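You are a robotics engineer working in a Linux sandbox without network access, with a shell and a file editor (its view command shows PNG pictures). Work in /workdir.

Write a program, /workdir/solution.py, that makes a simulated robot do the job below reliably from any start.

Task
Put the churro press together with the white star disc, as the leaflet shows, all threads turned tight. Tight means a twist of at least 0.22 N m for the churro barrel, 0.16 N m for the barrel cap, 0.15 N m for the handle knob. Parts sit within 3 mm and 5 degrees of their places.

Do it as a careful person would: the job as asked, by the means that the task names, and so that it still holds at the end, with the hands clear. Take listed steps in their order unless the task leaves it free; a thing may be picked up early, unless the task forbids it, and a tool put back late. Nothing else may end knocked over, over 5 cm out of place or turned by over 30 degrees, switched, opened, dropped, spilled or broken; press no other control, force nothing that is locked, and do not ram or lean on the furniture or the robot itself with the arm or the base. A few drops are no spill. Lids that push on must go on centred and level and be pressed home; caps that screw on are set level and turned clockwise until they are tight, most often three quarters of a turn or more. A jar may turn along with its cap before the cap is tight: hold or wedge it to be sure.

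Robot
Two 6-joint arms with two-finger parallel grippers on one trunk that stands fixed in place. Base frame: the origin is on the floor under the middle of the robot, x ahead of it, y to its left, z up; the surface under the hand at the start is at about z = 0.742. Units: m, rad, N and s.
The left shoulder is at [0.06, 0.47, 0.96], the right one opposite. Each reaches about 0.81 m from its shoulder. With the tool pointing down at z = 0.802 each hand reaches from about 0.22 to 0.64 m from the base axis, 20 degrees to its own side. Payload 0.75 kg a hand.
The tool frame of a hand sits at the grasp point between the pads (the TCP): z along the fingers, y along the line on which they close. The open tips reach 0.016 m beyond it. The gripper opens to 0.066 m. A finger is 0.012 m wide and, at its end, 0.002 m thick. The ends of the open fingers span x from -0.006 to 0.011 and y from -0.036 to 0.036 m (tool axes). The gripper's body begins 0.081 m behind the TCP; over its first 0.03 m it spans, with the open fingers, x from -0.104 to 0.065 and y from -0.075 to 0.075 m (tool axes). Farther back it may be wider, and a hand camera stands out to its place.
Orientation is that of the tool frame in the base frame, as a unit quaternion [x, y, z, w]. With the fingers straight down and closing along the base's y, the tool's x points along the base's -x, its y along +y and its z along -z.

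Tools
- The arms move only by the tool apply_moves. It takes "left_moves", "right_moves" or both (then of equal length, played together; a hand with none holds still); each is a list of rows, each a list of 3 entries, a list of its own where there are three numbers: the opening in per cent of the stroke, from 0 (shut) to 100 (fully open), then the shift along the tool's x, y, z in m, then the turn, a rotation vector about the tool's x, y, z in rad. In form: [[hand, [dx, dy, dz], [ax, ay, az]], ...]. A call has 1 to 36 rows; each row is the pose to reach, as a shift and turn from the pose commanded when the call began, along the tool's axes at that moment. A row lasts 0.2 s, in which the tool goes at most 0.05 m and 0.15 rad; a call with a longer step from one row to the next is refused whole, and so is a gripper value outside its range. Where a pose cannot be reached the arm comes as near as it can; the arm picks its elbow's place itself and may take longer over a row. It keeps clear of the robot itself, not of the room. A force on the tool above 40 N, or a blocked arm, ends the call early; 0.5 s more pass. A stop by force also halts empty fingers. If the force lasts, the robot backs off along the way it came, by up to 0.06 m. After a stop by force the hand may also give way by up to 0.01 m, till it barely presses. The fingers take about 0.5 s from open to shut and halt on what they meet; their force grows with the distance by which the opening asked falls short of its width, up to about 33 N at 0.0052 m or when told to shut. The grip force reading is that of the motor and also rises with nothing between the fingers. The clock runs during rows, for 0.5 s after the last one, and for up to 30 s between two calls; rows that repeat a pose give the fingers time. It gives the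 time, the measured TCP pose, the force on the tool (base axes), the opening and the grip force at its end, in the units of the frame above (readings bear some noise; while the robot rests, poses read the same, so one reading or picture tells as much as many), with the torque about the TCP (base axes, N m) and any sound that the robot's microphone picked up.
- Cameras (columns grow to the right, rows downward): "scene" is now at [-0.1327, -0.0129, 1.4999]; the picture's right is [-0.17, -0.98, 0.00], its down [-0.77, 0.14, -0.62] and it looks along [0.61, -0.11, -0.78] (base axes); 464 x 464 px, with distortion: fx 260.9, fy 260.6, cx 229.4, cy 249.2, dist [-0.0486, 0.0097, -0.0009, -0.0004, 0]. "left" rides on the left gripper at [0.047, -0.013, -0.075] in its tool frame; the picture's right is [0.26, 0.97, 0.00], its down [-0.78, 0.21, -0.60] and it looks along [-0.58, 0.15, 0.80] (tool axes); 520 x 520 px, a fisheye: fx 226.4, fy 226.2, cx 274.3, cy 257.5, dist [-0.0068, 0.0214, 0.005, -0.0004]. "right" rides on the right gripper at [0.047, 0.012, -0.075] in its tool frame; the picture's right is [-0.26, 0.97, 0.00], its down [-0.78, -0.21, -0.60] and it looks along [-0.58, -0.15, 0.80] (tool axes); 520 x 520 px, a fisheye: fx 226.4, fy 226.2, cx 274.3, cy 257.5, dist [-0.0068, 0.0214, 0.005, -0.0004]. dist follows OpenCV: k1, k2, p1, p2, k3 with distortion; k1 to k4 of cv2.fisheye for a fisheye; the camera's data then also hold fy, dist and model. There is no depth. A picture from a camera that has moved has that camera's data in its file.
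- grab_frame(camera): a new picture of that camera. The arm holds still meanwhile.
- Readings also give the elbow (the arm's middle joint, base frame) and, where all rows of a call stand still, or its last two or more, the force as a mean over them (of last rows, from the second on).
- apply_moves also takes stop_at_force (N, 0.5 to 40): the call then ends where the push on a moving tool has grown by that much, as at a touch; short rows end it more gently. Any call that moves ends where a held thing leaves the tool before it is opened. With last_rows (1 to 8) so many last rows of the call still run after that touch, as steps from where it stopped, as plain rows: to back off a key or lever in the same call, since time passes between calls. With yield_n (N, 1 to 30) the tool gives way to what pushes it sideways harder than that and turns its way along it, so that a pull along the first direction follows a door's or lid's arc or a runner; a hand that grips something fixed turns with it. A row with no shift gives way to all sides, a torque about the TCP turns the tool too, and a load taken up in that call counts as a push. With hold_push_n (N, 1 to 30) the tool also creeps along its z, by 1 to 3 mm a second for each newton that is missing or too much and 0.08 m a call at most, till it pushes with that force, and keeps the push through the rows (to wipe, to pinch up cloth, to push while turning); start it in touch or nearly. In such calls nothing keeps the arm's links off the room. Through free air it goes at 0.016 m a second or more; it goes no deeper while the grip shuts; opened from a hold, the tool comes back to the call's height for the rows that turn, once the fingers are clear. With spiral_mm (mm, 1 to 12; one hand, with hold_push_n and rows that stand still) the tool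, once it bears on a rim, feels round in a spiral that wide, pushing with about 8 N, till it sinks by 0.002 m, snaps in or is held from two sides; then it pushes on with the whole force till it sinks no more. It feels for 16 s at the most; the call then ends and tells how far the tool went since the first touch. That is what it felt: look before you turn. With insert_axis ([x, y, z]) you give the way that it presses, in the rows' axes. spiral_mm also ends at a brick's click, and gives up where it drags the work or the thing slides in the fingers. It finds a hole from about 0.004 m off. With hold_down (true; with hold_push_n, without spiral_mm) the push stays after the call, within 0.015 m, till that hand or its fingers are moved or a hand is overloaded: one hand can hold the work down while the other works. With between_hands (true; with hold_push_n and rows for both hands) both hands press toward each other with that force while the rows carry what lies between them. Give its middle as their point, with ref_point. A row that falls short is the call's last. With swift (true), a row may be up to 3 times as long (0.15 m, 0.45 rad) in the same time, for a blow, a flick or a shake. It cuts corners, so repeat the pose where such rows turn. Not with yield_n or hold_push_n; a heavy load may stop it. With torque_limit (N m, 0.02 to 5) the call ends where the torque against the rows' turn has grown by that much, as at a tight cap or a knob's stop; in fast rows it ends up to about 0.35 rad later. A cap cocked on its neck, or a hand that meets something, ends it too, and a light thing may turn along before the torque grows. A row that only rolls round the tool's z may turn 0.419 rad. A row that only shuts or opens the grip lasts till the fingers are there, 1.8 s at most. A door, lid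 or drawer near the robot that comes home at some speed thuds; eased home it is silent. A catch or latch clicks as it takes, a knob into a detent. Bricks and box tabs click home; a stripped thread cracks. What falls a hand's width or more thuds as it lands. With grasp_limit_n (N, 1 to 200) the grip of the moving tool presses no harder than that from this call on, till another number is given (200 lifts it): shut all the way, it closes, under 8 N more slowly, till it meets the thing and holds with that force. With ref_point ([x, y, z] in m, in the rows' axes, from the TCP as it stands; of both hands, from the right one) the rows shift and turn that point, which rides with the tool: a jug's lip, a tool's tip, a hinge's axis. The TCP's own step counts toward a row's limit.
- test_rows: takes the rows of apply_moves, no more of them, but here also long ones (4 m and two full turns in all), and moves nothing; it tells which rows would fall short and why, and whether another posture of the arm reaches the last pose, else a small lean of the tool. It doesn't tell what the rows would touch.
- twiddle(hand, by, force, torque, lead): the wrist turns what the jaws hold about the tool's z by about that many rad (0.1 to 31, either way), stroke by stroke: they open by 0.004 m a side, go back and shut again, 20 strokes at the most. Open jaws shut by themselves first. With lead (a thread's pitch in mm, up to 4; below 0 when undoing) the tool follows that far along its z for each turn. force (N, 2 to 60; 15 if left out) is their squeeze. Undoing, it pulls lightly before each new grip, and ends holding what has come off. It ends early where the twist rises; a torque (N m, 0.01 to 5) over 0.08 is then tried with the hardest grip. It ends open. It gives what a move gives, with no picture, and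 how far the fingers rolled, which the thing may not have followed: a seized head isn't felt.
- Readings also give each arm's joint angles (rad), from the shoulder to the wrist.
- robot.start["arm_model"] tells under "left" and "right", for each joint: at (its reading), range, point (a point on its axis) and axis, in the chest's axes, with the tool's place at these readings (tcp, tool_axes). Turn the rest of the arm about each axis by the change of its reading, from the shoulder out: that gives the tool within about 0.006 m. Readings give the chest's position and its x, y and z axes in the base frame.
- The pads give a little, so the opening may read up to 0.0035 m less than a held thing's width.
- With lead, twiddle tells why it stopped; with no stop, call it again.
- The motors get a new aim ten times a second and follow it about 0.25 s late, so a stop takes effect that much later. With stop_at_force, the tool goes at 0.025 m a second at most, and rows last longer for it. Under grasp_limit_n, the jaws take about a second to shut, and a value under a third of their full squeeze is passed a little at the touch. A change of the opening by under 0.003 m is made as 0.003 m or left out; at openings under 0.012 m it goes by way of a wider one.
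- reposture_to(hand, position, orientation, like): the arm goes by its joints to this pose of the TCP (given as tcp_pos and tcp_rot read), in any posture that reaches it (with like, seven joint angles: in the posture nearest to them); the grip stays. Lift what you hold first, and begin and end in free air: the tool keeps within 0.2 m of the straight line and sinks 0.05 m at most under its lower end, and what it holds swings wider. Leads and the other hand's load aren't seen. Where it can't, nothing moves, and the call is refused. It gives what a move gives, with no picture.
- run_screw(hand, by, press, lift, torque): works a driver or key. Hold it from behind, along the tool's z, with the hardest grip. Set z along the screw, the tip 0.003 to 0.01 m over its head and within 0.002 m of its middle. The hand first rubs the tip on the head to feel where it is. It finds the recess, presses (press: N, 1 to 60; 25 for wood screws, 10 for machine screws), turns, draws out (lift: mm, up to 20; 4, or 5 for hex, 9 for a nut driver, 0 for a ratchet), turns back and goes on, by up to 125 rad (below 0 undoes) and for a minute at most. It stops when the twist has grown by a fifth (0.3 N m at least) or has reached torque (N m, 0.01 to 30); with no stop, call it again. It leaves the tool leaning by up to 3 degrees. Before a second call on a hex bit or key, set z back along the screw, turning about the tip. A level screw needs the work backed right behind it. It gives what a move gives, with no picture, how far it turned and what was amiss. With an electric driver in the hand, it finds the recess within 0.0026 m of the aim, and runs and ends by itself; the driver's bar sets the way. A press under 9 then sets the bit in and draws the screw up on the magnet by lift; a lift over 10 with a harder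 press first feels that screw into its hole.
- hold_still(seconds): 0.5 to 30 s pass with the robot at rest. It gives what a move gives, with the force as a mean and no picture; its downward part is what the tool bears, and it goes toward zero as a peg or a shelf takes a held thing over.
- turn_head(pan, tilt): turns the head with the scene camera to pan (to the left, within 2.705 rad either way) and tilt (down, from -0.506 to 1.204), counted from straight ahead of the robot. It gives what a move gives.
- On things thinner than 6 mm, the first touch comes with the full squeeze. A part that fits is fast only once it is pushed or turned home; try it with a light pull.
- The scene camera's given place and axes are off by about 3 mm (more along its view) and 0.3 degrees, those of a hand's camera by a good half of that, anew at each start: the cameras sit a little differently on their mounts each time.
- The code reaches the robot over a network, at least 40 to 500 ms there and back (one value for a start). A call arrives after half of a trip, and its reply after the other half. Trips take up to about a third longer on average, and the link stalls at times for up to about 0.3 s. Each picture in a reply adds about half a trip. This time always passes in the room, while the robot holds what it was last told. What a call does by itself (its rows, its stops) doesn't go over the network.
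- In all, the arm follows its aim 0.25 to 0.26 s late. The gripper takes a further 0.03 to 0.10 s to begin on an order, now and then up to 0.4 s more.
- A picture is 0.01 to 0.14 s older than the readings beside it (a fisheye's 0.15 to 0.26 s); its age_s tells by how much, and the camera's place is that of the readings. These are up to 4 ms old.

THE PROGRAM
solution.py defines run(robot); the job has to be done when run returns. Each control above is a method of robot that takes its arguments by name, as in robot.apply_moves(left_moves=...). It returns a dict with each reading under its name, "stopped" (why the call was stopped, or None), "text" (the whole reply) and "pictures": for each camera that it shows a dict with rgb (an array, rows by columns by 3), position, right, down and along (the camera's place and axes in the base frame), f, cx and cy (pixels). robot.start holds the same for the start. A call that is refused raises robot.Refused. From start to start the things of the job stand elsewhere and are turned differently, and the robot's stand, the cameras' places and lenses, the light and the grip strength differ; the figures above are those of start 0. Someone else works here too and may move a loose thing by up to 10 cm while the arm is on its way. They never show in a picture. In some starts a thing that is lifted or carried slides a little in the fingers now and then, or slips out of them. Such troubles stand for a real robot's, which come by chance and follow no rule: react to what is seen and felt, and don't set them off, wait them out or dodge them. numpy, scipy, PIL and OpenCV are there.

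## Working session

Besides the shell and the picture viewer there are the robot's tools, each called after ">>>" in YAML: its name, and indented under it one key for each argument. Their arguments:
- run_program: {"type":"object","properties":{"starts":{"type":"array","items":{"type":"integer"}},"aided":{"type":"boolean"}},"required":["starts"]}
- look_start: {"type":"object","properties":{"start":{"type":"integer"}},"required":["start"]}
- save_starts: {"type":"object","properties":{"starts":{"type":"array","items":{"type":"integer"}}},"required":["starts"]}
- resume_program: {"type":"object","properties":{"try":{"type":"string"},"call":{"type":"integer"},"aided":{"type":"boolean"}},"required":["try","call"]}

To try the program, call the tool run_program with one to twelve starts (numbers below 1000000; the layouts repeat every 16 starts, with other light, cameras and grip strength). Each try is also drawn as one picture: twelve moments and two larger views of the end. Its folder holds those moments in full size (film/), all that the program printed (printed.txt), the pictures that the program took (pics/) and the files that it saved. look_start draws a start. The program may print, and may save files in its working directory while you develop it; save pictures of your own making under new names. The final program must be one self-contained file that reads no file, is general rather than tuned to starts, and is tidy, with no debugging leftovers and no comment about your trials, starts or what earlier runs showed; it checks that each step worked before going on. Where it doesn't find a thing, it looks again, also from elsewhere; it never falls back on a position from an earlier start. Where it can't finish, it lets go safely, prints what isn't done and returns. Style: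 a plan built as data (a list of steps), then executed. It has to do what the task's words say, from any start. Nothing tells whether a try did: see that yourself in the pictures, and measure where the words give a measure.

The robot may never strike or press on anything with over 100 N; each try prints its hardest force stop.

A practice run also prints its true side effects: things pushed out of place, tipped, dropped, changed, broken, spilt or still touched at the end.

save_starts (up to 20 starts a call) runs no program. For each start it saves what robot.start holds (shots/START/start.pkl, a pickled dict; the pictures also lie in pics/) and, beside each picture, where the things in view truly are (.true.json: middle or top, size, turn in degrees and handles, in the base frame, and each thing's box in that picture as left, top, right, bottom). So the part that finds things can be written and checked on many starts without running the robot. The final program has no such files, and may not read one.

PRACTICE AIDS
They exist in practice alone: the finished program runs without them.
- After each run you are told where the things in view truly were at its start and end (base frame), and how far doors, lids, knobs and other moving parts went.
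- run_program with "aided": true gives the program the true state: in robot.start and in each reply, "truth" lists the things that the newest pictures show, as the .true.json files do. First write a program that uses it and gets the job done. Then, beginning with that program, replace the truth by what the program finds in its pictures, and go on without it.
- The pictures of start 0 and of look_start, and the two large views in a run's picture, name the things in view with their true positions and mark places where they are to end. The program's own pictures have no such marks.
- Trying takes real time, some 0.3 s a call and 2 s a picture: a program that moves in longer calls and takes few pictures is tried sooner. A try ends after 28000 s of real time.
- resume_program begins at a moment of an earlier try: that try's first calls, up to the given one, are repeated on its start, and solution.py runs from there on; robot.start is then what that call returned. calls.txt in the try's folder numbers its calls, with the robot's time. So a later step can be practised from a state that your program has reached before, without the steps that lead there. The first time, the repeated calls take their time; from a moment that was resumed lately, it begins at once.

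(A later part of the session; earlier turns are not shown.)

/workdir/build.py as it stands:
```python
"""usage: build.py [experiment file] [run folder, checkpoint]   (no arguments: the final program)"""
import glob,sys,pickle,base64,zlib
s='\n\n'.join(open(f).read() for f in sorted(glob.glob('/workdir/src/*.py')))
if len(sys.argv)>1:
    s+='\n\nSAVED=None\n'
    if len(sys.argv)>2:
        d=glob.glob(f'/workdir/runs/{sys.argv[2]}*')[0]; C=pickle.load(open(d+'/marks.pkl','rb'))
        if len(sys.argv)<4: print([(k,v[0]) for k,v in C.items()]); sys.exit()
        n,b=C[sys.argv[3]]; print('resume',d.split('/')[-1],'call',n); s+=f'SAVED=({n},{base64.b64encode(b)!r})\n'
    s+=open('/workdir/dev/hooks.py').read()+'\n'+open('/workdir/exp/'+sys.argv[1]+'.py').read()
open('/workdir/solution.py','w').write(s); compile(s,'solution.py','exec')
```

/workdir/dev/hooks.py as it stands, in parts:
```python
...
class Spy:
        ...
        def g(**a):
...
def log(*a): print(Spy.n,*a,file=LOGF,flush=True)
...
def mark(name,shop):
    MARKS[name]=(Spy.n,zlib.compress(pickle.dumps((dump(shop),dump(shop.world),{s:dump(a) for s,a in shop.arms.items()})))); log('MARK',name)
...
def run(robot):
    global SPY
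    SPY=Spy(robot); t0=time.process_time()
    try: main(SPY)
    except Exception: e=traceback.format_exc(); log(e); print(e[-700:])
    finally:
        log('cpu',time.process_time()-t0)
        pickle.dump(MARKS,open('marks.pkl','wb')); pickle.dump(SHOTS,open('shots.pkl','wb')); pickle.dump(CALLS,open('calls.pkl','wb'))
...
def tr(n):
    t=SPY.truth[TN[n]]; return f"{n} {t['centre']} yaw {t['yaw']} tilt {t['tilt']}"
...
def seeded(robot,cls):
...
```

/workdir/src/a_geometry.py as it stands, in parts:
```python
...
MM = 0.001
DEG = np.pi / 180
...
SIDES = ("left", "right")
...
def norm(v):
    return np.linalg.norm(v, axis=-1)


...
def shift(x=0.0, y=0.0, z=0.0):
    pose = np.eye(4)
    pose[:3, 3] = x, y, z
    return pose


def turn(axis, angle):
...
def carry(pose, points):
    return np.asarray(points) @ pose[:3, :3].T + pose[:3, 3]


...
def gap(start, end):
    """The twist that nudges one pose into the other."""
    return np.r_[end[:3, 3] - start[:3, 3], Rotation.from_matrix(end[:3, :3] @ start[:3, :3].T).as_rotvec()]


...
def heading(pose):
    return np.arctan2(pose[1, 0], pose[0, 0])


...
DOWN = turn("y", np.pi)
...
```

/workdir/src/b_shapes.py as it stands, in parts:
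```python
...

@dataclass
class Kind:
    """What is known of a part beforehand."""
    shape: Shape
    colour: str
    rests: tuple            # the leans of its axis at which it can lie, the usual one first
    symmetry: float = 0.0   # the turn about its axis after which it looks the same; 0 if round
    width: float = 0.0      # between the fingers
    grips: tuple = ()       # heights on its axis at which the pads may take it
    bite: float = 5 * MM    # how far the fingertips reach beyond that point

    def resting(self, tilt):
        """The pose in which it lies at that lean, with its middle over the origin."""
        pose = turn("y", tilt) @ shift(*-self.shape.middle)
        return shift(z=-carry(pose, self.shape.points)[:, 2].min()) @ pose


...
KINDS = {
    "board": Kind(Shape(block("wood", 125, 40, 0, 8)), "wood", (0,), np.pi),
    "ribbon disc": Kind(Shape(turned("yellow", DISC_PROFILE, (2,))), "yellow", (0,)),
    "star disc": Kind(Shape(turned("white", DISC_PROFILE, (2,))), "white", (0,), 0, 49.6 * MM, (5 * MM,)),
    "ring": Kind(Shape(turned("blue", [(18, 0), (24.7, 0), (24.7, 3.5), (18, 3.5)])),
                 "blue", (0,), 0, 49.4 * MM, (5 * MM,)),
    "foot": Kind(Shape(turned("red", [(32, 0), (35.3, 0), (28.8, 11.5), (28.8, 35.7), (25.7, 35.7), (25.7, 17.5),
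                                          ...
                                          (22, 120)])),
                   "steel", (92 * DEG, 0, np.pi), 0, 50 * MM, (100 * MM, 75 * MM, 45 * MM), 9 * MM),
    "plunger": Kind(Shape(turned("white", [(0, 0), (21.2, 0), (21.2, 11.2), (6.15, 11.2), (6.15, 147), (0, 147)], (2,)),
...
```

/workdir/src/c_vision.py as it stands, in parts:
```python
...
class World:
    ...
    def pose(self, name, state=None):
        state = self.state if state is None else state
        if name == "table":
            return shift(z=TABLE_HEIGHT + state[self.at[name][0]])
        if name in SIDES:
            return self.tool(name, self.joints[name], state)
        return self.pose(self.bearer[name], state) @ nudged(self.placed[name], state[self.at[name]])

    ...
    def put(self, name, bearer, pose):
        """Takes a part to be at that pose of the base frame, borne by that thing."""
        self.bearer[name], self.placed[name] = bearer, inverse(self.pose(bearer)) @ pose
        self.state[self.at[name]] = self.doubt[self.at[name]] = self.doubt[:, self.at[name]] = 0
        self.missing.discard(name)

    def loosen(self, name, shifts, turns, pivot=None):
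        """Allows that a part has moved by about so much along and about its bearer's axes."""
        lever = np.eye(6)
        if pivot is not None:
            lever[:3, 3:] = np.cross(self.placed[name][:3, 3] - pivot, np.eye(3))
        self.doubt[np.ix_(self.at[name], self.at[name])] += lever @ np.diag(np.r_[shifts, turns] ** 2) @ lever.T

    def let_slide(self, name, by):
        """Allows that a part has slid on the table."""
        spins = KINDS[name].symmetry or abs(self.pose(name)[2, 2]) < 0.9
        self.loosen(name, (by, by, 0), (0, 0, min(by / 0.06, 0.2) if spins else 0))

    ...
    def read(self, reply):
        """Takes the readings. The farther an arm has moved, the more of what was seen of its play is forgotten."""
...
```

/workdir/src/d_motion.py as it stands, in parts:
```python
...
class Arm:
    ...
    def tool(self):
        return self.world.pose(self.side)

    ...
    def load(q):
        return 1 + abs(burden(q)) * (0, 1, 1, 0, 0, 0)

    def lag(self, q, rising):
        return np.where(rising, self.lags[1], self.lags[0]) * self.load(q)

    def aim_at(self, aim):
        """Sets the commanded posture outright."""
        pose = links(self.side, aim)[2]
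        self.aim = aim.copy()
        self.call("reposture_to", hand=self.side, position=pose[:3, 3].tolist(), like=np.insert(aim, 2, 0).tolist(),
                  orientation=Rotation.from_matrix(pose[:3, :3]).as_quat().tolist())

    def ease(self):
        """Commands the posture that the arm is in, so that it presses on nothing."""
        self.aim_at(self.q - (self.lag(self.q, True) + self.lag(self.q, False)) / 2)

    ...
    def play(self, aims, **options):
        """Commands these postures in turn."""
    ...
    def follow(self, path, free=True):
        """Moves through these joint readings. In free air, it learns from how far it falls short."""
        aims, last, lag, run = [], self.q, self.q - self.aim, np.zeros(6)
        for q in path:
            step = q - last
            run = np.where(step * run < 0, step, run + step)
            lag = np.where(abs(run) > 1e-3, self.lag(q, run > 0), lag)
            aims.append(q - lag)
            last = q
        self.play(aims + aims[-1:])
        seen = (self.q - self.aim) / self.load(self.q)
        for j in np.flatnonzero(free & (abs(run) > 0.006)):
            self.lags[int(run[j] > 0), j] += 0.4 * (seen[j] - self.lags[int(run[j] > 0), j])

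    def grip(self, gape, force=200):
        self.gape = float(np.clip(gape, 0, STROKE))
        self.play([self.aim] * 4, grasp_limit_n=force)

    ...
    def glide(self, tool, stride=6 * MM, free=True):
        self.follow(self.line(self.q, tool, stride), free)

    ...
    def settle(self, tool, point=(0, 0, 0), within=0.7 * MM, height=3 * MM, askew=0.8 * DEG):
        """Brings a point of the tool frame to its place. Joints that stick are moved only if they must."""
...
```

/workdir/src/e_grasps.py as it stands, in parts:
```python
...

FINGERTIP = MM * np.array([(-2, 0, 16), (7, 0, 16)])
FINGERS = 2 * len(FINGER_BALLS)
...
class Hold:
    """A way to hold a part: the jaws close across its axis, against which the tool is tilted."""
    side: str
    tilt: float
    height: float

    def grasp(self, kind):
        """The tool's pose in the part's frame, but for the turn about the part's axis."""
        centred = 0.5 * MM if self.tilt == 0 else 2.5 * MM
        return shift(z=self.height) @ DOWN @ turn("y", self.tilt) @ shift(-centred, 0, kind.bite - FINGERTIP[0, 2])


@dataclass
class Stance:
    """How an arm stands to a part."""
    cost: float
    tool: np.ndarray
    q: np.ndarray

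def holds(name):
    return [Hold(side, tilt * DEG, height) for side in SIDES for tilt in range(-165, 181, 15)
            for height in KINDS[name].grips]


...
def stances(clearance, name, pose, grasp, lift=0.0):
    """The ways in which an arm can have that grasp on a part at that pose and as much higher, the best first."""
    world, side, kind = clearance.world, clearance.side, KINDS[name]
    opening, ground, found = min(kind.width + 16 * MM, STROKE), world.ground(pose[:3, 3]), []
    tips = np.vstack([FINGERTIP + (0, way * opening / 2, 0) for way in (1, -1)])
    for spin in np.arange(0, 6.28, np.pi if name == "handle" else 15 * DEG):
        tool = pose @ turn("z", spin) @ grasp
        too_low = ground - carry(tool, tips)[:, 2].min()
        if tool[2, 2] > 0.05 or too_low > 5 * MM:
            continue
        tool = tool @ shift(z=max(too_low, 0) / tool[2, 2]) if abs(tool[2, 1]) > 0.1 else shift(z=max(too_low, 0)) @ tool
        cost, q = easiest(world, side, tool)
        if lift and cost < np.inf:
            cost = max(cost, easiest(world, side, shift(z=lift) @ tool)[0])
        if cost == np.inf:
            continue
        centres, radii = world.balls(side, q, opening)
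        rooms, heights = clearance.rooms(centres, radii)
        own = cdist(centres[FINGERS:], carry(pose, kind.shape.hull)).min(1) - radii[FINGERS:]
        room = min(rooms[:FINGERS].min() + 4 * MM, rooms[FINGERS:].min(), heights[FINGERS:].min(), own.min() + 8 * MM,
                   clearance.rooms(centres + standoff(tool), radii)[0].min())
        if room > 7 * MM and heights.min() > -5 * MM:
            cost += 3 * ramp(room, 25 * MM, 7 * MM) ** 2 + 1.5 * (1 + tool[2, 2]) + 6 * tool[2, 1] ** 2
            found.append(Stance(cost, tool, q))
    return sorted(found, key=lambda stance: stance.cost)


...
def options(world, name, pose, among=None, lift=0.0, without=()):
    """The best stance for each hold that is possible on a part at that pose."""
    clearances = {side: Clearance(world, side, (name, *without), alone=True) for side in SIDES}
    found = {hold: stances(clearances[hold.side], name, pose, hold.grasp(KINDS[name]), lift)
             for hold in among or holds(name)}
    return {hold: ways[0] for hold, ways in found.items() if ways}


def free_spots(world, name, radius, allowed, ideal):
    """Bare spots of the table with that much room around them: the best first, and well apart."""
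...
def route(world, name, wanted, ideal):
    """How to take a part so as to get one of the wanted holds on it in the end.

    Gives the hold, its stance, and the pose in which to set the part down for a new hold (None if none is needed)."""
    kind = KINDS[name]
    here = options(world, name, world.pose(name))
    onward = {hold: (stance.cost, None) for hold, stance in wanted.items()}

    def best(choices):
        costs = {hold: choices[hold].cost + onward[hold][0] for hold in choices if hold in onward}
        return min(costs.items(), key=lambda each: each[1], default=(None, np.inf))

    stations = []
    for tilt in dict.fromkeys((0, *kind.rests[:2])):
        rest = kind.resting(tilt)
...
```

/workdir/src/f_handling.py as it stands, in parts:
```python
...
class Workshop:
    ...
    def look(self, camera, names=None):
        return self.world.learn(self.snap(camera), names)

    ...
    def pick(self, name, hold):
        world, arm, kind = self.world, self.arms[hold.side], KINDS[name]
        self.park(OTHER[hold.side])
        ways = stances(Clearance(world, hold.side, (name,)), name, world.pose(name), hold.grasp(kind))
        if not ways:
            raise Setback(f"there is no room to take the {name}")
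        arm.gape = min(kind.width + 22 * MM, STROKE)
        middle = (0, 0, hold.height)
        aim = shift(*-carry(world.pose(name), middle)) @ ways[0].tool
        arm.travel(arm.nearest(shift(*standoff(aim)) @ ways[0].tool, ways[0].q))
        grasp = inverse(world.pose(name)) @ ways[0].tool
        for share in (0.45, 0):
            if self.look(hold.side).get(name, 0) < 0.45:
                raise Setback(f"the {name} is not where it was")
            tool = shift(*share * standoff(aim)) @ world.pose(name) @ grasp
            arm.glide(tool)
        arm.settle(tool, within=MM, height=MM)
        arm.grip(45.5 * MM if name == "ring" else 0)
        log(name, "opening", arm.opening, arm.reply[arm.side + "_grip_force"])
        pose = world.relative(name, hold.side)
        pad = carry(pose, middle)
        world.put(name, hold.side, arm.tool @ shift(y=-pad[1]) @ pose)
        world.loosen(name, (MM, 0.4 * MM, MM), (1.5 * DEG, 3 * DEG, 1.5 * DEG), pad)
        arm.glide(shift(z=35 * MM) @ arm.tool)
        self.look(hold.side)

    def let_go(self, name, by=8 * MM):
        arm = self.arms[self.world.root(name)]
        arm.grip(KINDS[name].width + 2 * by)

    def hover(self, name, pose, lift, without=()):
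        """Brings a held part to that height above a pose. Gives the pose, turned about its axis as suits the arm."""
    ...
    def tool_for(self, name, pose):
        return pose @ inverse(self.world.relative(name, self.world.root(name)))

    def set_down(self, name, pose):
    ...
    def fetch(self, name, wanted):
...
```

```bash
cd /workdir; python - <<'E'
p='src/b_shapes.py'; s=open(p).read()
s=s.replace('''beyond that point
''','''beyond that point
    wall: float = 0.0       # if it is taken by its wall, how far that is from the axis
''')
s=s.replace('0, 49.6 * MM, (5 * MM,))','0, 49.6 * MM, (2 * MM,), 2.5 * MM)').replace('0, 49.4 * MM, (5 * MM,))','0, 6.7 * MM, (2 * MM,), 2.5 * MM, 21.35 * MM)')
s=s.replace("45 * MM), 9 * MM)","45 * MM), 12 * MM)")
open(p,'w').write(s)

p='src/e_grasps.py'; s=open(p).read()
s=s.replace("(-2, 0, 16), (7, 0, 16)","(-2, 0, 16), (8.3, 0, 17.2)")
a=s.index("    height: float\n"); b=s.index("@dataclass\nclass Stance")
s=s[:a]+'''    height: float
    aside: float = 0.0

    def pad(self, kind):
        """The point of the tool frame that takes the part. A shallow grip uses the fingertip's lower corner."""
        corner = max(5.5 * MM - kind.bite, 0) * np.clip(self.tilt / (30 * DEG), -1, 1)
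        return np.array([3 * MM - corner if self.tilt else MM, 0, FINGERTIP[0, 2] - kind.bite])

    def grasp(self, kind):
        """The tool's pose in the part's frame, but for the turn about the part's axis."""
        return shift(0, self.aside, self.height) @ DOWN @ turn("y", self.tilt) @ shift(*-self.pad(kind))


'''+s[b:]
s=s.replace('''    return [Hold(side, tilt * DEG, height) for side in SIDES for tilt in range(-165, 181, 15)
            for height in KINDS[name].grips]''','''    kind = KINDS[name]
    return [Hold(side, tilt * DEG, height, aside) for side in SIDES for tilt in range(-165, 181, 15)
            for height in kind.grips for aside in {kind.wall, -kind.wall}]''')
s=s.replace("too_low > 5 * MM","too_low > 7 * MM").replace("6 * tool[2, 1] ** 2","10 * tool[2, 1] ** 2")
open(p,'w').write(s)

p='src/d_motion.py'; s=open(p).read()
a=s.index("        self.play(aims + aims[-1:])"); b=s.index("        for j in np.flatnonzero(free")
s=s[:a]+'''        self.play(aims + aims[-1:] * 2 + [last - self.rest_lag(last)] * free)
        seen = (self.q - aims[-1]) / self.load(self.q)
'''+s[b:]
s=s.replace('''    def aim_at(''','''    def rest_lag(self, q):
        """The lag at which friction bears nothing, so that the arm does not creep."""
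        return self.lags.mean(0) * self.load(q)

    def aim_at(''')
s=s.replace("self.q - (self.lag(self.q, True) + self.lag(self.q, False)) / 2","self.q - self.rest_lag(self.q)")
open(p,'w').write(s)

p='src/f_handling.py'; s=open(p).read()
s=s.replace('''        arm.grip(45.5 * MM if name == "ring" else 0)
''','''        arm.grip(0, 10 if kind.wall else 200)
''')
s=s.replace("kind.width + 22 * MM","kind.width + (12 if kind.wall else 22) * MM")
s=s.replace('''        pad = carry(pose, middle)
        world.put(name, hold.side, arm.tool @ shift(y=-pad[1]) @ pose)
        world.loosen(name, (MM, 0.4 * MM, MM), (1.5 * DEG, 3 * DEG, 1.5 * DEG), pad)''','''        world.put(name, hold.side, arm.tool @ shift(y=-carry(pose, middle)[1] - hold.aside) @ pose)
        world.loosen(name, (MM, 0.4 * MM, MM), np.array([1.5, 3, 1.5]) * (3 if kind.wall else 1) * DEG, hold.pad(kind))''')
open(p,'w').write(s)
E
cat > exp/a.py <<'E'
def main(robot):
    s=seeded(robot,Workshop); w=s.world
    ok=lambda p:(norm(p-(.06,-.47))<.54)&(norm(p-(.06,.47))<.72)&(p[...,0]>.3)
    if not ok(w.pose('foot')[:2,3]):
        A=shift(*next(free_spots(w,'foot',.036,ok,np.array([.36,-.08]))),w.height())
        s.fetch('foot',options(w,'foot',A)); s.set_down('foot',A); mark('foot',s)
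    for n in ('star disc','ring'):
        top=lambda: shift(*w.pose('foot')[:2,3],w.height()+.0357)
        a=s.fetch(n,options(w,n,top(),lift=.02,without=('foot',))); log(tr(n))
        p=s.hover(n,top(),.02,('foot',)); R=turn('z',heading(p)); w.let_slide('foot',.002); s.look(a.side,[n,'foot'])
        for z in(.008,.0035,.0035,.0035):
            t=s.tool_for(n,shift(z=z)@top()@R); n0=Spy.n; log('settle',a.settle(t,height=.0012),Spy.n-n0); w.let_slide('foot',.001); s.look(a.side,[n,'foot']); g=gap(top()@R,w.pose(n))*U; log('off',g,tr(n),tr('foot'))
            if z<.005 and norm(g[:2])<.8: break
        mark('over '+n,s)
        s.let_go(n,.003); w.put(n,'foot',shift(z=-.018 if n!='ring' else -.0125)@top()); w.loosen(n,[.001]*3,[.02]*3)
        a.glide(shift(z=.03)@a.tool); s.look(a.side); log(tr(n),tr('foot')); mark('done '+n,s)
    n='barrel'
    a=s.fetch(n,options(w,n,shift(z=-.015)@top(),[Hold('right',0,.1)],.03,('foot',)))
    p=s.hover(n,top(),.02,('foot',)); s.look(a.side); mark('over barrel',s)
E
sed -i 's/print(e\[-700:\])/print(e[-150:])/' dev/hooks.py; python build.py a
```

```text
(no output)
```

>>> run_program:
  starts: [8,14]
  aided: true

```text
start 8: the program ran to its end; ended at 294 s after 137 calls; force stops 0; side effects: churro barrel is still touched; picture: runs/012_start8/film.png
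truly, at the start (base frame, m): churro press foot middle [0.35, -0.151, 0.751], turned 35.0 degrees; star disc middle [0.409, 0.214, 0.754], turned 100.0 degrees; sealing ring middle [0.325, 0.199, 0.753], turned 100.0 degrees; plunger middle [0.412, 0.092, 0.82], turned 81.0 degrees; cross handle middle [0.517, -0.086, 0.741], turned 161.0 degrees; churro barrel middle [0.504, 0.07, 0.76], turned -19.0 degrees; barrel cap middle [0.299, 0.08, 0.743], turned 175.0 degrees; handle knob middle [0.245, -0.155, 0.743], turned 70.0 degrees; disc board middle [0.409, 0.214, 0.742], turned -80.0 degrees; ribbon disc middle [0.492, 0.23, 0.754], turned 100.0 degrees; clamp bar middle [0.483, 0.329, 0.74], turned -90.0 degrees; leaflet middle [0.731, 0.068, 0.866], turned -75.0 degrees; hoof yoke middle [0.493, 0.404, 0.769], turned -90.0 degrees
truly, at the end (base frame, m): churro press foot middle [0.344, -0.15, 0.751], turned 35.0 degrees; sealing ring middle [0.345, -0.151, 0.759], turned -163.0 degrees; plunger middle [0.412, 0.092, 0.82], turned 81.0 degrees; cross handle middle [0.517, -0.086, 0.741], turned 161.0 degrees; churro barrel middle [0.344, -0.154, 0.846], turned 138.0 degrees; barrel cap middle [0.299, 0.08, 0.743], turned 175.0 degrees; handle knob middle [0.245, -0.155, 0.743], turned 70.0 degrees; wooden post middle [0.328, 0.511, 0.747], turned -90.0 degrees; wooden brace middle [0.323, 0.711, 0.742], turned -90.0 degrees; disc board middle [0.409, 0.215, 0.742], turned -80.0 degrees; hoof yoke middle [0.493, 0.404, 0.769], turned -90.0 degrees; ribbon disc middle [0.492, 0.23, 0.754], turned 100.0 degrees; ham stand board middle [0.493, 0.654, 0.758], turned -90.0 degrees; leaflet middle [0.731, 0.068, 0.866], turned -75.0 degrees
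truly, parts that move: brown pizza box right front ear turns from 90 (shut) to 0 (open) degrees: -0 at the start, -0 to -0 on the way, -0 at the end

start 14: the program ran to its end; ended at 291 s after 130 calls; force stops 0; side effects: churro barrel is still touched; picture: runs/012_start14/film.png
truly, at the start (base frame, m): churro press foot middle [0.455, -0.005, 0.767], turned 98.0 degrees; star disc middle [0.49, 0.183, 0.77], turned 95.0 degrees; sealing ring middle [0.406, 0.175, 0.769], turned 95.0 degrees; plunger middle [0.504, -0.264, 0.835], turned -20.0 degrees; cross handle middle [0.326, -0.024, 0.756], turned 7.0 degrees; churro barrel middle [0.431, -0.14, 0.775], turned -83.0 degrees; barrel cap middle [0.624, -0.206, 0.759], turned -160.0 degrees; handle knob middle [0.469, 0.09, 0.758], turned 139.0 degrees; disc board middle [0.49, 0.183, 0.758], turned -85.0 degrees; ribbon disc middle [0.575, 0.191, 0.77], turned 95.0 degrees; clamp bar middle [0.519, 0.319, 0.756], turned -88.0 degrees; hoof yoke middle [0.527, 0.395, 0.785], turned -88.0 degrees; leaflet middle [0.763, 0.094, 0.881], turned -91.0 degrees
truly, at the end (base frame, m): churro press foot middle [0.325, -0.107, 0.767], turned 60.0 degrees; star disc middle [0.325, -0.106, 0.77], turned 75.0 degrees; sealing ring middle [0.326, -0.106, 0.775], turned 30.0 degrees; plunger middle [0.504, -0.264, 0.835], turned -20.0 degrees; cross handle middle [0.326, -0.024, 0.756], turned 7.0 degrees; churro barrel middle [0.324, -0.105, 0.863], turned 150.0 degrees; barrel cap middle [0.624, -0.206, 0.759], turned -160.0 degrees; handle knob middle [0.469, 0.09, 0.758], turned 139.0 degrees; wooden post middle [0.359, 0.497, 0.763], turned -88.0 degrees; disc board middle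 [0.489, 0.183, 0.758], turned -84.0 degrees; wooden brace middle [0.349, 0.697, 0.758], turned -88.0 degrees; ribbon disc middle [0.573, 0.191, 0.77], turned 96.0 degrees; hoof yoke middle [0.527, 0.395, 0.785], turned -88.0 degrees; ham stand board middle [0.52, 0.645, 0.773], turned -88.0 degrees; glide ring middle [0.356, 0.795, 0.753], turned 92.0 degrees
truly, parts that move: brown pizza box right front ear turns from 90 (shut) to 0 (open) degrees: -0 at the start, -0 to -0 on the way, -0 at the end
```

```bash
cd /workdir; ./lg 012_start8 | sed -n '13,$p'| grep -v '^ '; ./lg 012_start14 | grep -v '^ '
```

```text
27 fetch star disc Hold(side='left', tilt=-0.5235987755982988, height=0.002, aside=0.0) None
29 see l h733.5 boar:0.94[2 -1 -4] ribb:1.00[3 -3 0] star:0.98[2 -1 0] ring:1.00[2 -0 0] barr:0.73[1 -2 0] plun:0.54[1 -1 0] cap:0.96[1 -1 0]
31 see l h734.1 boar:0.98[2 -1 -4] ribb:1.00[3 -3 1] star:0.97[2 -1 1] ring:1.00[2 -0 1] barr:0.74[1 -2 1] plun:0.85[1 -2 1] cap:0.99[1 -1 1]
38 star disc opening 0.0485 33.3
40 see l h734.1 boar:0.94[2 -1 -4] ribb:1.00[3 -2 1] star:0.95[2 -1 1] ring:0.98[2 -0 1] barr:0.77[1 -1 1] plun:0.86[1 -2 1]
40 star disc [0.41, 0.216, 0.787] yaw 100.0 tilt 0
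43 see l h734.3 star:0.92[2 -3 1] foot:0.72[3 -1 1]
44 settle True 1
45 see l h734.3 star:0.89[3 -3 1] foot:0.67[2 -2 1]
45 off [ 1.38 1.1 8.04 0.31 0.11 -0.07] star disc [0.351, -0.149, 0.78] yaw -160.0 tilt 0 foot [0.35, -0.151, 0.751] yaw 35.0 tilt 0
50 settle True 5
51 see l h734.3 star:0.92[2 -2 2] foot:0.67[1 -1 1]
51 off [0.63 0.18 3.71 0.11 0.2 0.26] star disc [0.35, -0.15, 0.775] yaw -160.0 tilt 0 foot [0.35, -0.151, 0.751] yaw 35.0 tilt 0
51 MARK over star disc
54 see l h734.5 star:0.98[1 -1 -0] foot:0.86[0 -1 1] hand:0.54[1 -4 1] knob:0.35[-1 -2 1]
54 star disc [0.349, -0.151, 0.754] yaw -160.0 tilt 0 foot [0.349, -0.151, 0.751] yaw 36.0 tilt 0
54 MARK done star disc
54 fetch ring Hold(side='left', tilt=-0.5235987755982988, height=0.002, aside=-0.02135) None
56 see l h735.4 boar:0.95[2 -2 -2] ring:1.00[2 -1 2] foot:0.97[0 -1 2] plun:1.00[1 -3 2] cap:0.97[2 -1 2]
58 see l h735.8 boar:0.98[2 -2 -2] ring:0.99[2 -1 3] foot:1.00[0 -1 3] plun:1.00[1 -3 3] cap:0.96[2 -1 3]
68 ring opening 0.0067 12.3
70 see l h736.0 boar:0.99[2 -3 -2] ring:0.96[2 -2 2] foot:0.97[0 -1 3] plun:0.95[1 -3 3] cap:0.96[2 -1 3]
70 ring [0.33, 0.196, 0.788] yaw 102.0 tilt 1
72 see l h736.0 ring:0.93[2 -4 4] foot:0.77[1 -3 3]
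80 settle False 8
81 see l h736.0 ring:0.85[2 -4 3] foot:0.78[2 -3 3]
81 off [-1.22 1.77 6.78 0.88 0.29 0.52] ring [0.348, -0.149, 0.777] yaw -162.0 tilt 2 foot [0.349, -0.151, 0.751] yaw 36.0 tilt 0
89 settle False 8
90 see l h736.0 ring:0.91[3 -4 3] foot:0.72[1 -3 3]
90 off [ 2.05 -3.71 7.78 -0.55 -0.43 0.46] ring [0.35, -0.154, 0.778] yaw -163.0 tilt 1 foot [0.349, -0.151, 0.751] yaw 36.0 tilt 0
95 settle True 5
96 see l h736.0 ring:0.92[3 -3 3] foot:0.71[2 -2 3]
96 off [ 2.9 -0.89 3.46 0.38 -0.04 0.07] ring [0.348, -0.151, 0.774] yaw -163.0 tilt 2 foot [0.346, -0.151, 0.751] yaw 35.0 tilt 0
104 settle False 8
105 see l h736.0 ring:0.29[3 -4 2] foot:0.76[3 -3 3]
105 off [ 2.36 -1.56 4.83 -0.11 0.08 -0.03] ring [0.346, -0.15, 0.776] yaw -161.0 tilt 5 foot [0.344, -0.15, 0.751] yaw 35.0 tilt 0
105 MARK over ring
108 see l h736.1 ring:0.98[1 -3 3] foot:0.80[1 -3 3] hand:0.72[2 -4 2] knob:0.53[0 -2 3]
108 ring [0.345, -0.151, 0.759] yaw -163.0 tilt 0 foot [0.344, -0.15, 0.751] yaw 35.0 tilt 0
108 MARK done ring
108 fetch barrel Hold(side='left', tilt=-1.5707963267948966, height=0.075, aside=0.0) [ 0.36 -0.05 0.74]
110 see l h736.0 boar:0.51[3 -3 -2] foot:1.00[1 -4 3] barr:0.71[1 -5 3] plun:0.97[2 -4 3] hand:0.61[2 -5 2]
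112 see l h735.9 boar:0.33[3 -3 -2] foot:1.00[1 -4 3] barr:0.70[1 -5 3] plun:1.00[2 -4 3] hand:0.56[2 -5 2]
115 barrel opening 0.0485 32.1
117 see l h736.0 boar:0.88[3 -3 -2] foot:1.00[1 -4 3] barr:0.83[2 -5 3] hand:0.61[3 -5 2]
119 see l h736.2 foot:0.85[1 -4 3] barr:0.54[1 -3 10] hand:0.62[10 -10 2]
124 see l h736.4 foot:0.89[1 -4 3] barr:0.58[2 -4 4] hand:0.47[9 -9 2]
124 fetch barrel Hold(side='right', tilt=0.0, height=0.1, aside=0.0) None
128 see r h735.8 boar:0.99[3 -4 -2] ribb:0.50[4 -5 3] star:0.08[1 -4 1] ring:0.89[1 -3 3] foot:0.94[1 -4 3] barr:0.81[1 -4 3] plun:0.87[3 -4 3] cap:0.95[3 -3 2] hand:0.62[9 -7 2] knob:0.81[-0 -3 2]
130 see r h735.7 boar:0.97[3 -4 -2] ribb:0.51[4 -6 2] ring:0.94[1 -3 3] foot:0.94[1 -4 2] barr:0.77[1 -4 3] plun:0.88[3 -4 3] hand:0.82[8 -7 2]
133 barrel opening 0.0492 33.3
135 see r h735.7 boar:0.96[3 -3 -2] ribb:0.47[4 -6 2] ring:0.96[1 -3 3] foot:0.96[1 -4 2] barr:0.97[2 -4 3] plun:0.92[3 -4 3] cap:0.96[2 -3 2] hand:0.53[9 -7 2]
137 see r h735.8 foot:0.80[1 -4 3] barr:0.89[1 -4 2] hand:0.30[9 -7 2] knob:0.93[-0 -3 2]
137 MARK over barrel
137 cpu 23.450086942
7 see s h748.2 boar:0.93[-0 0 -6] ribb:1.00[0 0 -1] star:1.00[1 0 -1] ring:0.06[0 0 -1] foot:1.00[0 -0 -1] barr:0.55[-0 0 0] plun:0.80[1 -1 -0] cap:0.84[-0 -0 -1] hand:0.88[0 1 -1] knob:1.00[-0 -0 -0]
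9 see l h747.8 boar:0.99[1 1 -6] ribb:0.91[1 1 -1] star:0.98[1 1 -1] ring:1.00[-1 1 -1] foot:0.75[0 -1 -1] barr:0.54[-1 -0 -0] plun:0.31[1 -2 -1] cap:0.87[0 -1 -1] hand:0.91[-0 0 -1] knob:1.00[-0 0 -1]
11 see l h747.2 boar:0.95[1 1 -7] ribb:0.88[0 1 -2] star:1.00[1 1 -2] ring:1.00[-1 1 -2] foot:0.79[-0 -0 -2] barr:0.65[-1 -0 -1] cap:1.00[0 -1 -2] hand:0.69[-1 1 -2] knob:1.00[0 0 -1]
13 see l h747.0 boar:1.00[0 1 -7] ribb:1.00[-0 1 -2] star:1.00[-0 1 -2] ring:1.00[-1 1 -2] foot:0.71[-0 -0 -2] barr:0.75[-1 -0 -1] cap:0.97[1 -1 -2] hand:0.76[-1 0 -2] knob:1.00[-0 0 -1]
16 see l h746.9 boar:0.84[0 1 -7] ribb:0.78[-0 1 -2] ring:1.00[-1 1 -2] foot:0.86[-0 -0 -2] barr:0.73[-1 -0 -1] plun:0.86[0 -4 -2] hand:0.85[-1 0 -2] knob:1.00[-0 0 -2]
17 left [-1.59 -0.21 0.21 3.18 1.16 1. ] [ 1.58 2.61 -0.95 -0.12 -0.03 0.1 ]
19 see r h746.9 boar:0.94[0 1 -7] ribb:0.68[-0 1 -2] star:0.63[0 1 -2] foot:0.78[-0 -0 -2] barr:0.67[-1 -0 -1] plun:0.78[0 -2 -2] cap:0.89[1 -1 -2] hand:0.88[-1 0 -2] knob:0.86[-0 0 -2]
21 see r h746.1 boar:1.00[0 1 -8] foot:0.96[-0 -1 -3] barr:0.84[-1 -1 -2] plun:0.64[0 -2 -2] cap:0.88[0 -1 -3] hand:0.82[-1 -0 -3] knob:1.00[-0 0 -2]
23 see r h745.9 boar:0.84[0 1 -8] ring:0.85[-1 1 -3] foot:0.84[-0 -1 -3] barr:0.92[-1 -1 -2] plun:0.78[-0 -2 -3] cap:0.87[-0 -1 -3] hand:0.93[-1 0 -3]
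26 see r h746.0 boar:0.94[-0 1 -8] ribb:0.45[-2 -3 -3] star:0.67[-0 1 -3] ring:0.97[-1 1 -3] foot:0.94[-0 -1 -3] barr:0.77[-1 -1 -2] cap:0.82[0 -1 -3] hand:0.87[-1 -0 -3] knob:1.00[-0 0 -3]
27 right [ 0.67 0.37 -0.05 -2.16 0.41 -1.08] [-0.11 0.18 0.87 -0.07 -0.05 0.01]
27 MARK seen
27 fetch foot Hold(side='right', tilt=-0.2617993877991494, height=0.026000000000000002, aside=0.0) None
30 see r h747.5 boar:0.96[-0 1 -6] ribb:0.94[-2 -2 -2] star:0.96[-0 0 -2] foot:0.90[-1 -1 -2] barr:0.79[-1 -1 -1] cap:1.00[-0 -1 -2] hand:0.51[-1 -0 -1] knob:0.74[-1 -0 -1]
32 see r h747.5 boar:0.94[-0 1 -6] ribb:0.73[-2 -2 -2] star:0.90[-0 0 -2] foot:0.90[-1 -1 -2] barr:0.64[-1 -1 -1] cap:0.89[-0 -1 -2] hand:0.64[-2 -1 -1] knob:0.50[-1 -0 -1]
36 foot opening 0.0571 33.1
38 see r h747.5 boar:0.96[-0 1 -6] ribb:0.73[-1 -2 -2] star:0.88[-0 -0 -2] foot:0.75[-1 -1 -2] barr:0.65[-1 -1 -1] cap:1.00[-0 -1 -2] hand:0.67[-2 -1 -1]
40 see r h745.3 foot:0.71[-3 -2 -1] barr:0.81[-2 -1 -3] cap:0.98[-0 -2 -4] hand:0.54[-2 -1 -4]
45 see r h745.5 foot:0.57[-3 -2 -5] barr:0.78[-2 -1 -3] cap:0.97[-0 -2 -4] hand:0.59[-2 -1 -3]
45 MARK foot
45 fetch star disc Hold(side='left', tilt=-0.2617993877991494, height=0.002, aside=0.0) None
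48 see l h746.5 boar:0.98[-1 -0 -7] ribb:0.94[-1 -1 -3] star:0.91[-1 -0 -3] ring:0.84[-2 0 -3] knob:0.08[-1 -1 -2]
50 see l h746.7 boar:0.93[-1 -0 -7] ribb:0.86[-1 -1 -3] star:0.96[-1 -0 -3] ring:0.78[-2 0 -3]
52 star disc opening 0.0484 32.9
54 see l h746.6 boar:1.00[-1 -0 -7] ribb:0.98[-1 -1 -3] star:0.95[-1 -0 -2] ring:0.92[-2 0 -3] hand:0.14[-2 -1 -2] knob:0.21[-1 -1 -2]
54 star disc [0.491, 0.183, 0.807] yaw 95.0 tilt 0
56 see l h746.5 star:0.97[-1 -1 -2] foot:0.77[-1 -1 -4]
61 settle True 5
62 see l h746.5 star:0.98[-1 -1 -3] foot:0.70[-1 -1 -4]
62 off [-0.69 -0.45 6.89 0.06 -0.02 0.01] star disc [0.324, -0.106, 0.795] yaw 75.0 tilt 0 foot [0.325, -0.106, 0.767] yaw 60.0 tilt 0
64 settle True 2
65 see l h746.5 star:0.96[-1 -1 -2] foot:0.65[-2 1 -4]
65 off [ 0.52 -0.59 4.1 -0.03 -0.36 -0.07] star disc [0.325, -0.106, 0.791] yaw 75.0 tilt 1 foot [0.325, -0.107, 0.767] yaw 60.0 tilt 0
65 MARK over star disc
68 see l h746.9 star:1.00[-1 -2 -3] foot:0.73[-1 -1 -4] barr:0.85[-2 -1 -1] plun:0.58[-1 -3 -2] hand:0.72[-2 -1 -2]
68 star disc [0.325, -0.106, 0.77] yaw 75.0 tilt 0 foot [0.325, -0.107, 0.767] yaw 60.0 tilt 0
68 MARK done star disc
68 fetch ring Hold(side='left', tilt=-0.2617993877991494, height=0.002, aside=-0.02135) None
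70 see l h747.0 boar:0.97[-1 -1 -7] ring:0.90[-2 -0 -2] foot:1.00[-1 -1 -4] hand:0.63[-2 -1 -2]
72 see l h747.1 boar:0.94[-1 -1 -7] ring:0.98[-2 -0 -2] foot:1.00[-1 -1 -3] hand:0.55[-2 -1 -2]
82 ring opening 0.0068 15.8
84 see l h747.1 boar:0.85[-0 -1 -7] ring:0.99[-2 -1 -1] foot:1.00[-1 -1 -3] barr:0.89[-2 -1 -1] hand:0.63[-2 -1 -2]
84 ring [0.411, 0.177, 0.805] yaw 87.0 tilt 0
86 see l h747.2 ring:0.96[-2 -1 -2] foot:0.74[-1 -1 -3]
94 settle False 8
95 see l h747.2 ring:0.94[-1 -1 -2] foot:0.72[-1 -1 -3]
95 off [-0.08 -0.47 7.78 -0.03 0.1 -0.01] ring [0.325, -0.107, 0.794] yaw 30.0 tilt 0 foot [0.325, -0.107, 0.767] yaw 60.0 tilt 0
98 settle True 3
99 see l h747.1 ring:0.87[-2 -2 -1] foot:0.72[-1 -1 -3]
99 off [ 0.37 0.14 3.75 0.21 -0.05 0.12] ring [0.326, -0.106, 0.789] yaw 30.0 tilt 0 foot [0.325, -0.107, 0.767] yaw 60.0 tilt 0
99 MARK over ring
102 see l h747.1 ring:0.98[-2 -2 -2] foot:0.70[-1 -1 -3] barr:0.74[-2 -1 -1] hand:0.84[-2 -1 -2]
102 ring [0.326, -0.106, 0.775] yaw 30.0 tilt 0 foot [0.325, -0.107, 0.767] yaw 60.0 tilt 0
102 MARK done ring
102 fetch barrel Hold(side='right', tilt=1.0471975511965976, height=0.075, aside=0.0) [ 0.42 -0.08 0.75]
106 see r h747.6 boar:0.94[-1 -1 -6] ribb:0.25[1 -1 -2] foot:1.00[-2 -1 -3] barr:0.87[-2 -1 -1] cap:0.96[-0 -2 -1] hand:0.62[-2 -1 -1] knob:0.64[-1 -1 -1]
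108 see r h747.5 boar:0.66[-1 -1 -6] ribb:0.26[1 -1 -2] foot:1.00[-2 -1 -3] barr:0.80[-2 -1 -1] hand:0.54[-2 -1 -1] knob:0.82[-1 -1 -1]
111 barrel opening 0.049 33.2
113 see r h747.6 boar:0.86[-1 -1 -6] ribb:0.33[1 -1 -2] ring:0.96[-3 -2 -2] foot:0.98[-2 -1 -3] barr:0.83[-2 -2 -1]
115 see r h747.6 barr:0.89[-1 -1 -0] plun:0.32[-1 -3 -1] hand:0.91[-2 -1 -1]
120 see r h747.7 foot:1.00[-2 -1 -3] barr:0.93[-1 -1 -2] plun:0.46[0 -4 -1] cap:0.98[-0 -2 -1] hand:0.90[-2 -1 -1]
120 fetch barrel Hold(side='right', tilt=0.0, height=0.1, aside=0.0) None
122 see r h747.7 boar:0.98[-1 -0 -6] ribb:0.70[-1 -0 -2] ring:0.96[-2 -2 -1] foot:0.81[-2 -1 -3] barr:0.79[-1 -1 -2] plun:0.59[-0 -4 -1] cap:0.92[-1 -2 -1] hand:0.54[-2 -1 -1] knob:0.93[-1 -1 -1]
124 see r h747.8 boar:1.00[-1 -0 -6] ribb:0.85[-1 -0 -2] ring:0.96[-2 -2 -1] foot:0.84[-1 -1 -3] barr:0.80[-1 -1 -2] plun:0.71[-0 -3 -1] cap:0.99[-1 -2 -1] hand:0.54[-2 -1 -1] knob:0.95[-1 -1 -1]
126 barrel opening 0.0491 32.9
128 see r h747.7 boar:0.97[-1 -0 -6] ribb:0.67[-0 -0 -2] ring:0.96[-2 -2 -1] foot:0.79[-1 -1 -3] barr:0.96[-1 -1 -0] plun:0.55[-0 -3 -1] cap:0.93[-1 -2 -1] hand:0.57[-1 -1 -1]
130 see r h747.8 boar:1.00[-1 0 -6] ribb:0.66[-0 -0 -1] ring:0.00[-2 -2 -1] foot:0.87[-2 -1 -3] barr:0.91[-2 -2 0] plun:0.62[-0 -3 -1] cap:0.95[-1 -2 -1] hand:0.79[-1 -1 -1] knob:0.95[-1 -1 -1]
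130 MARK over barrel
130 cpu 20.772992855000002
```

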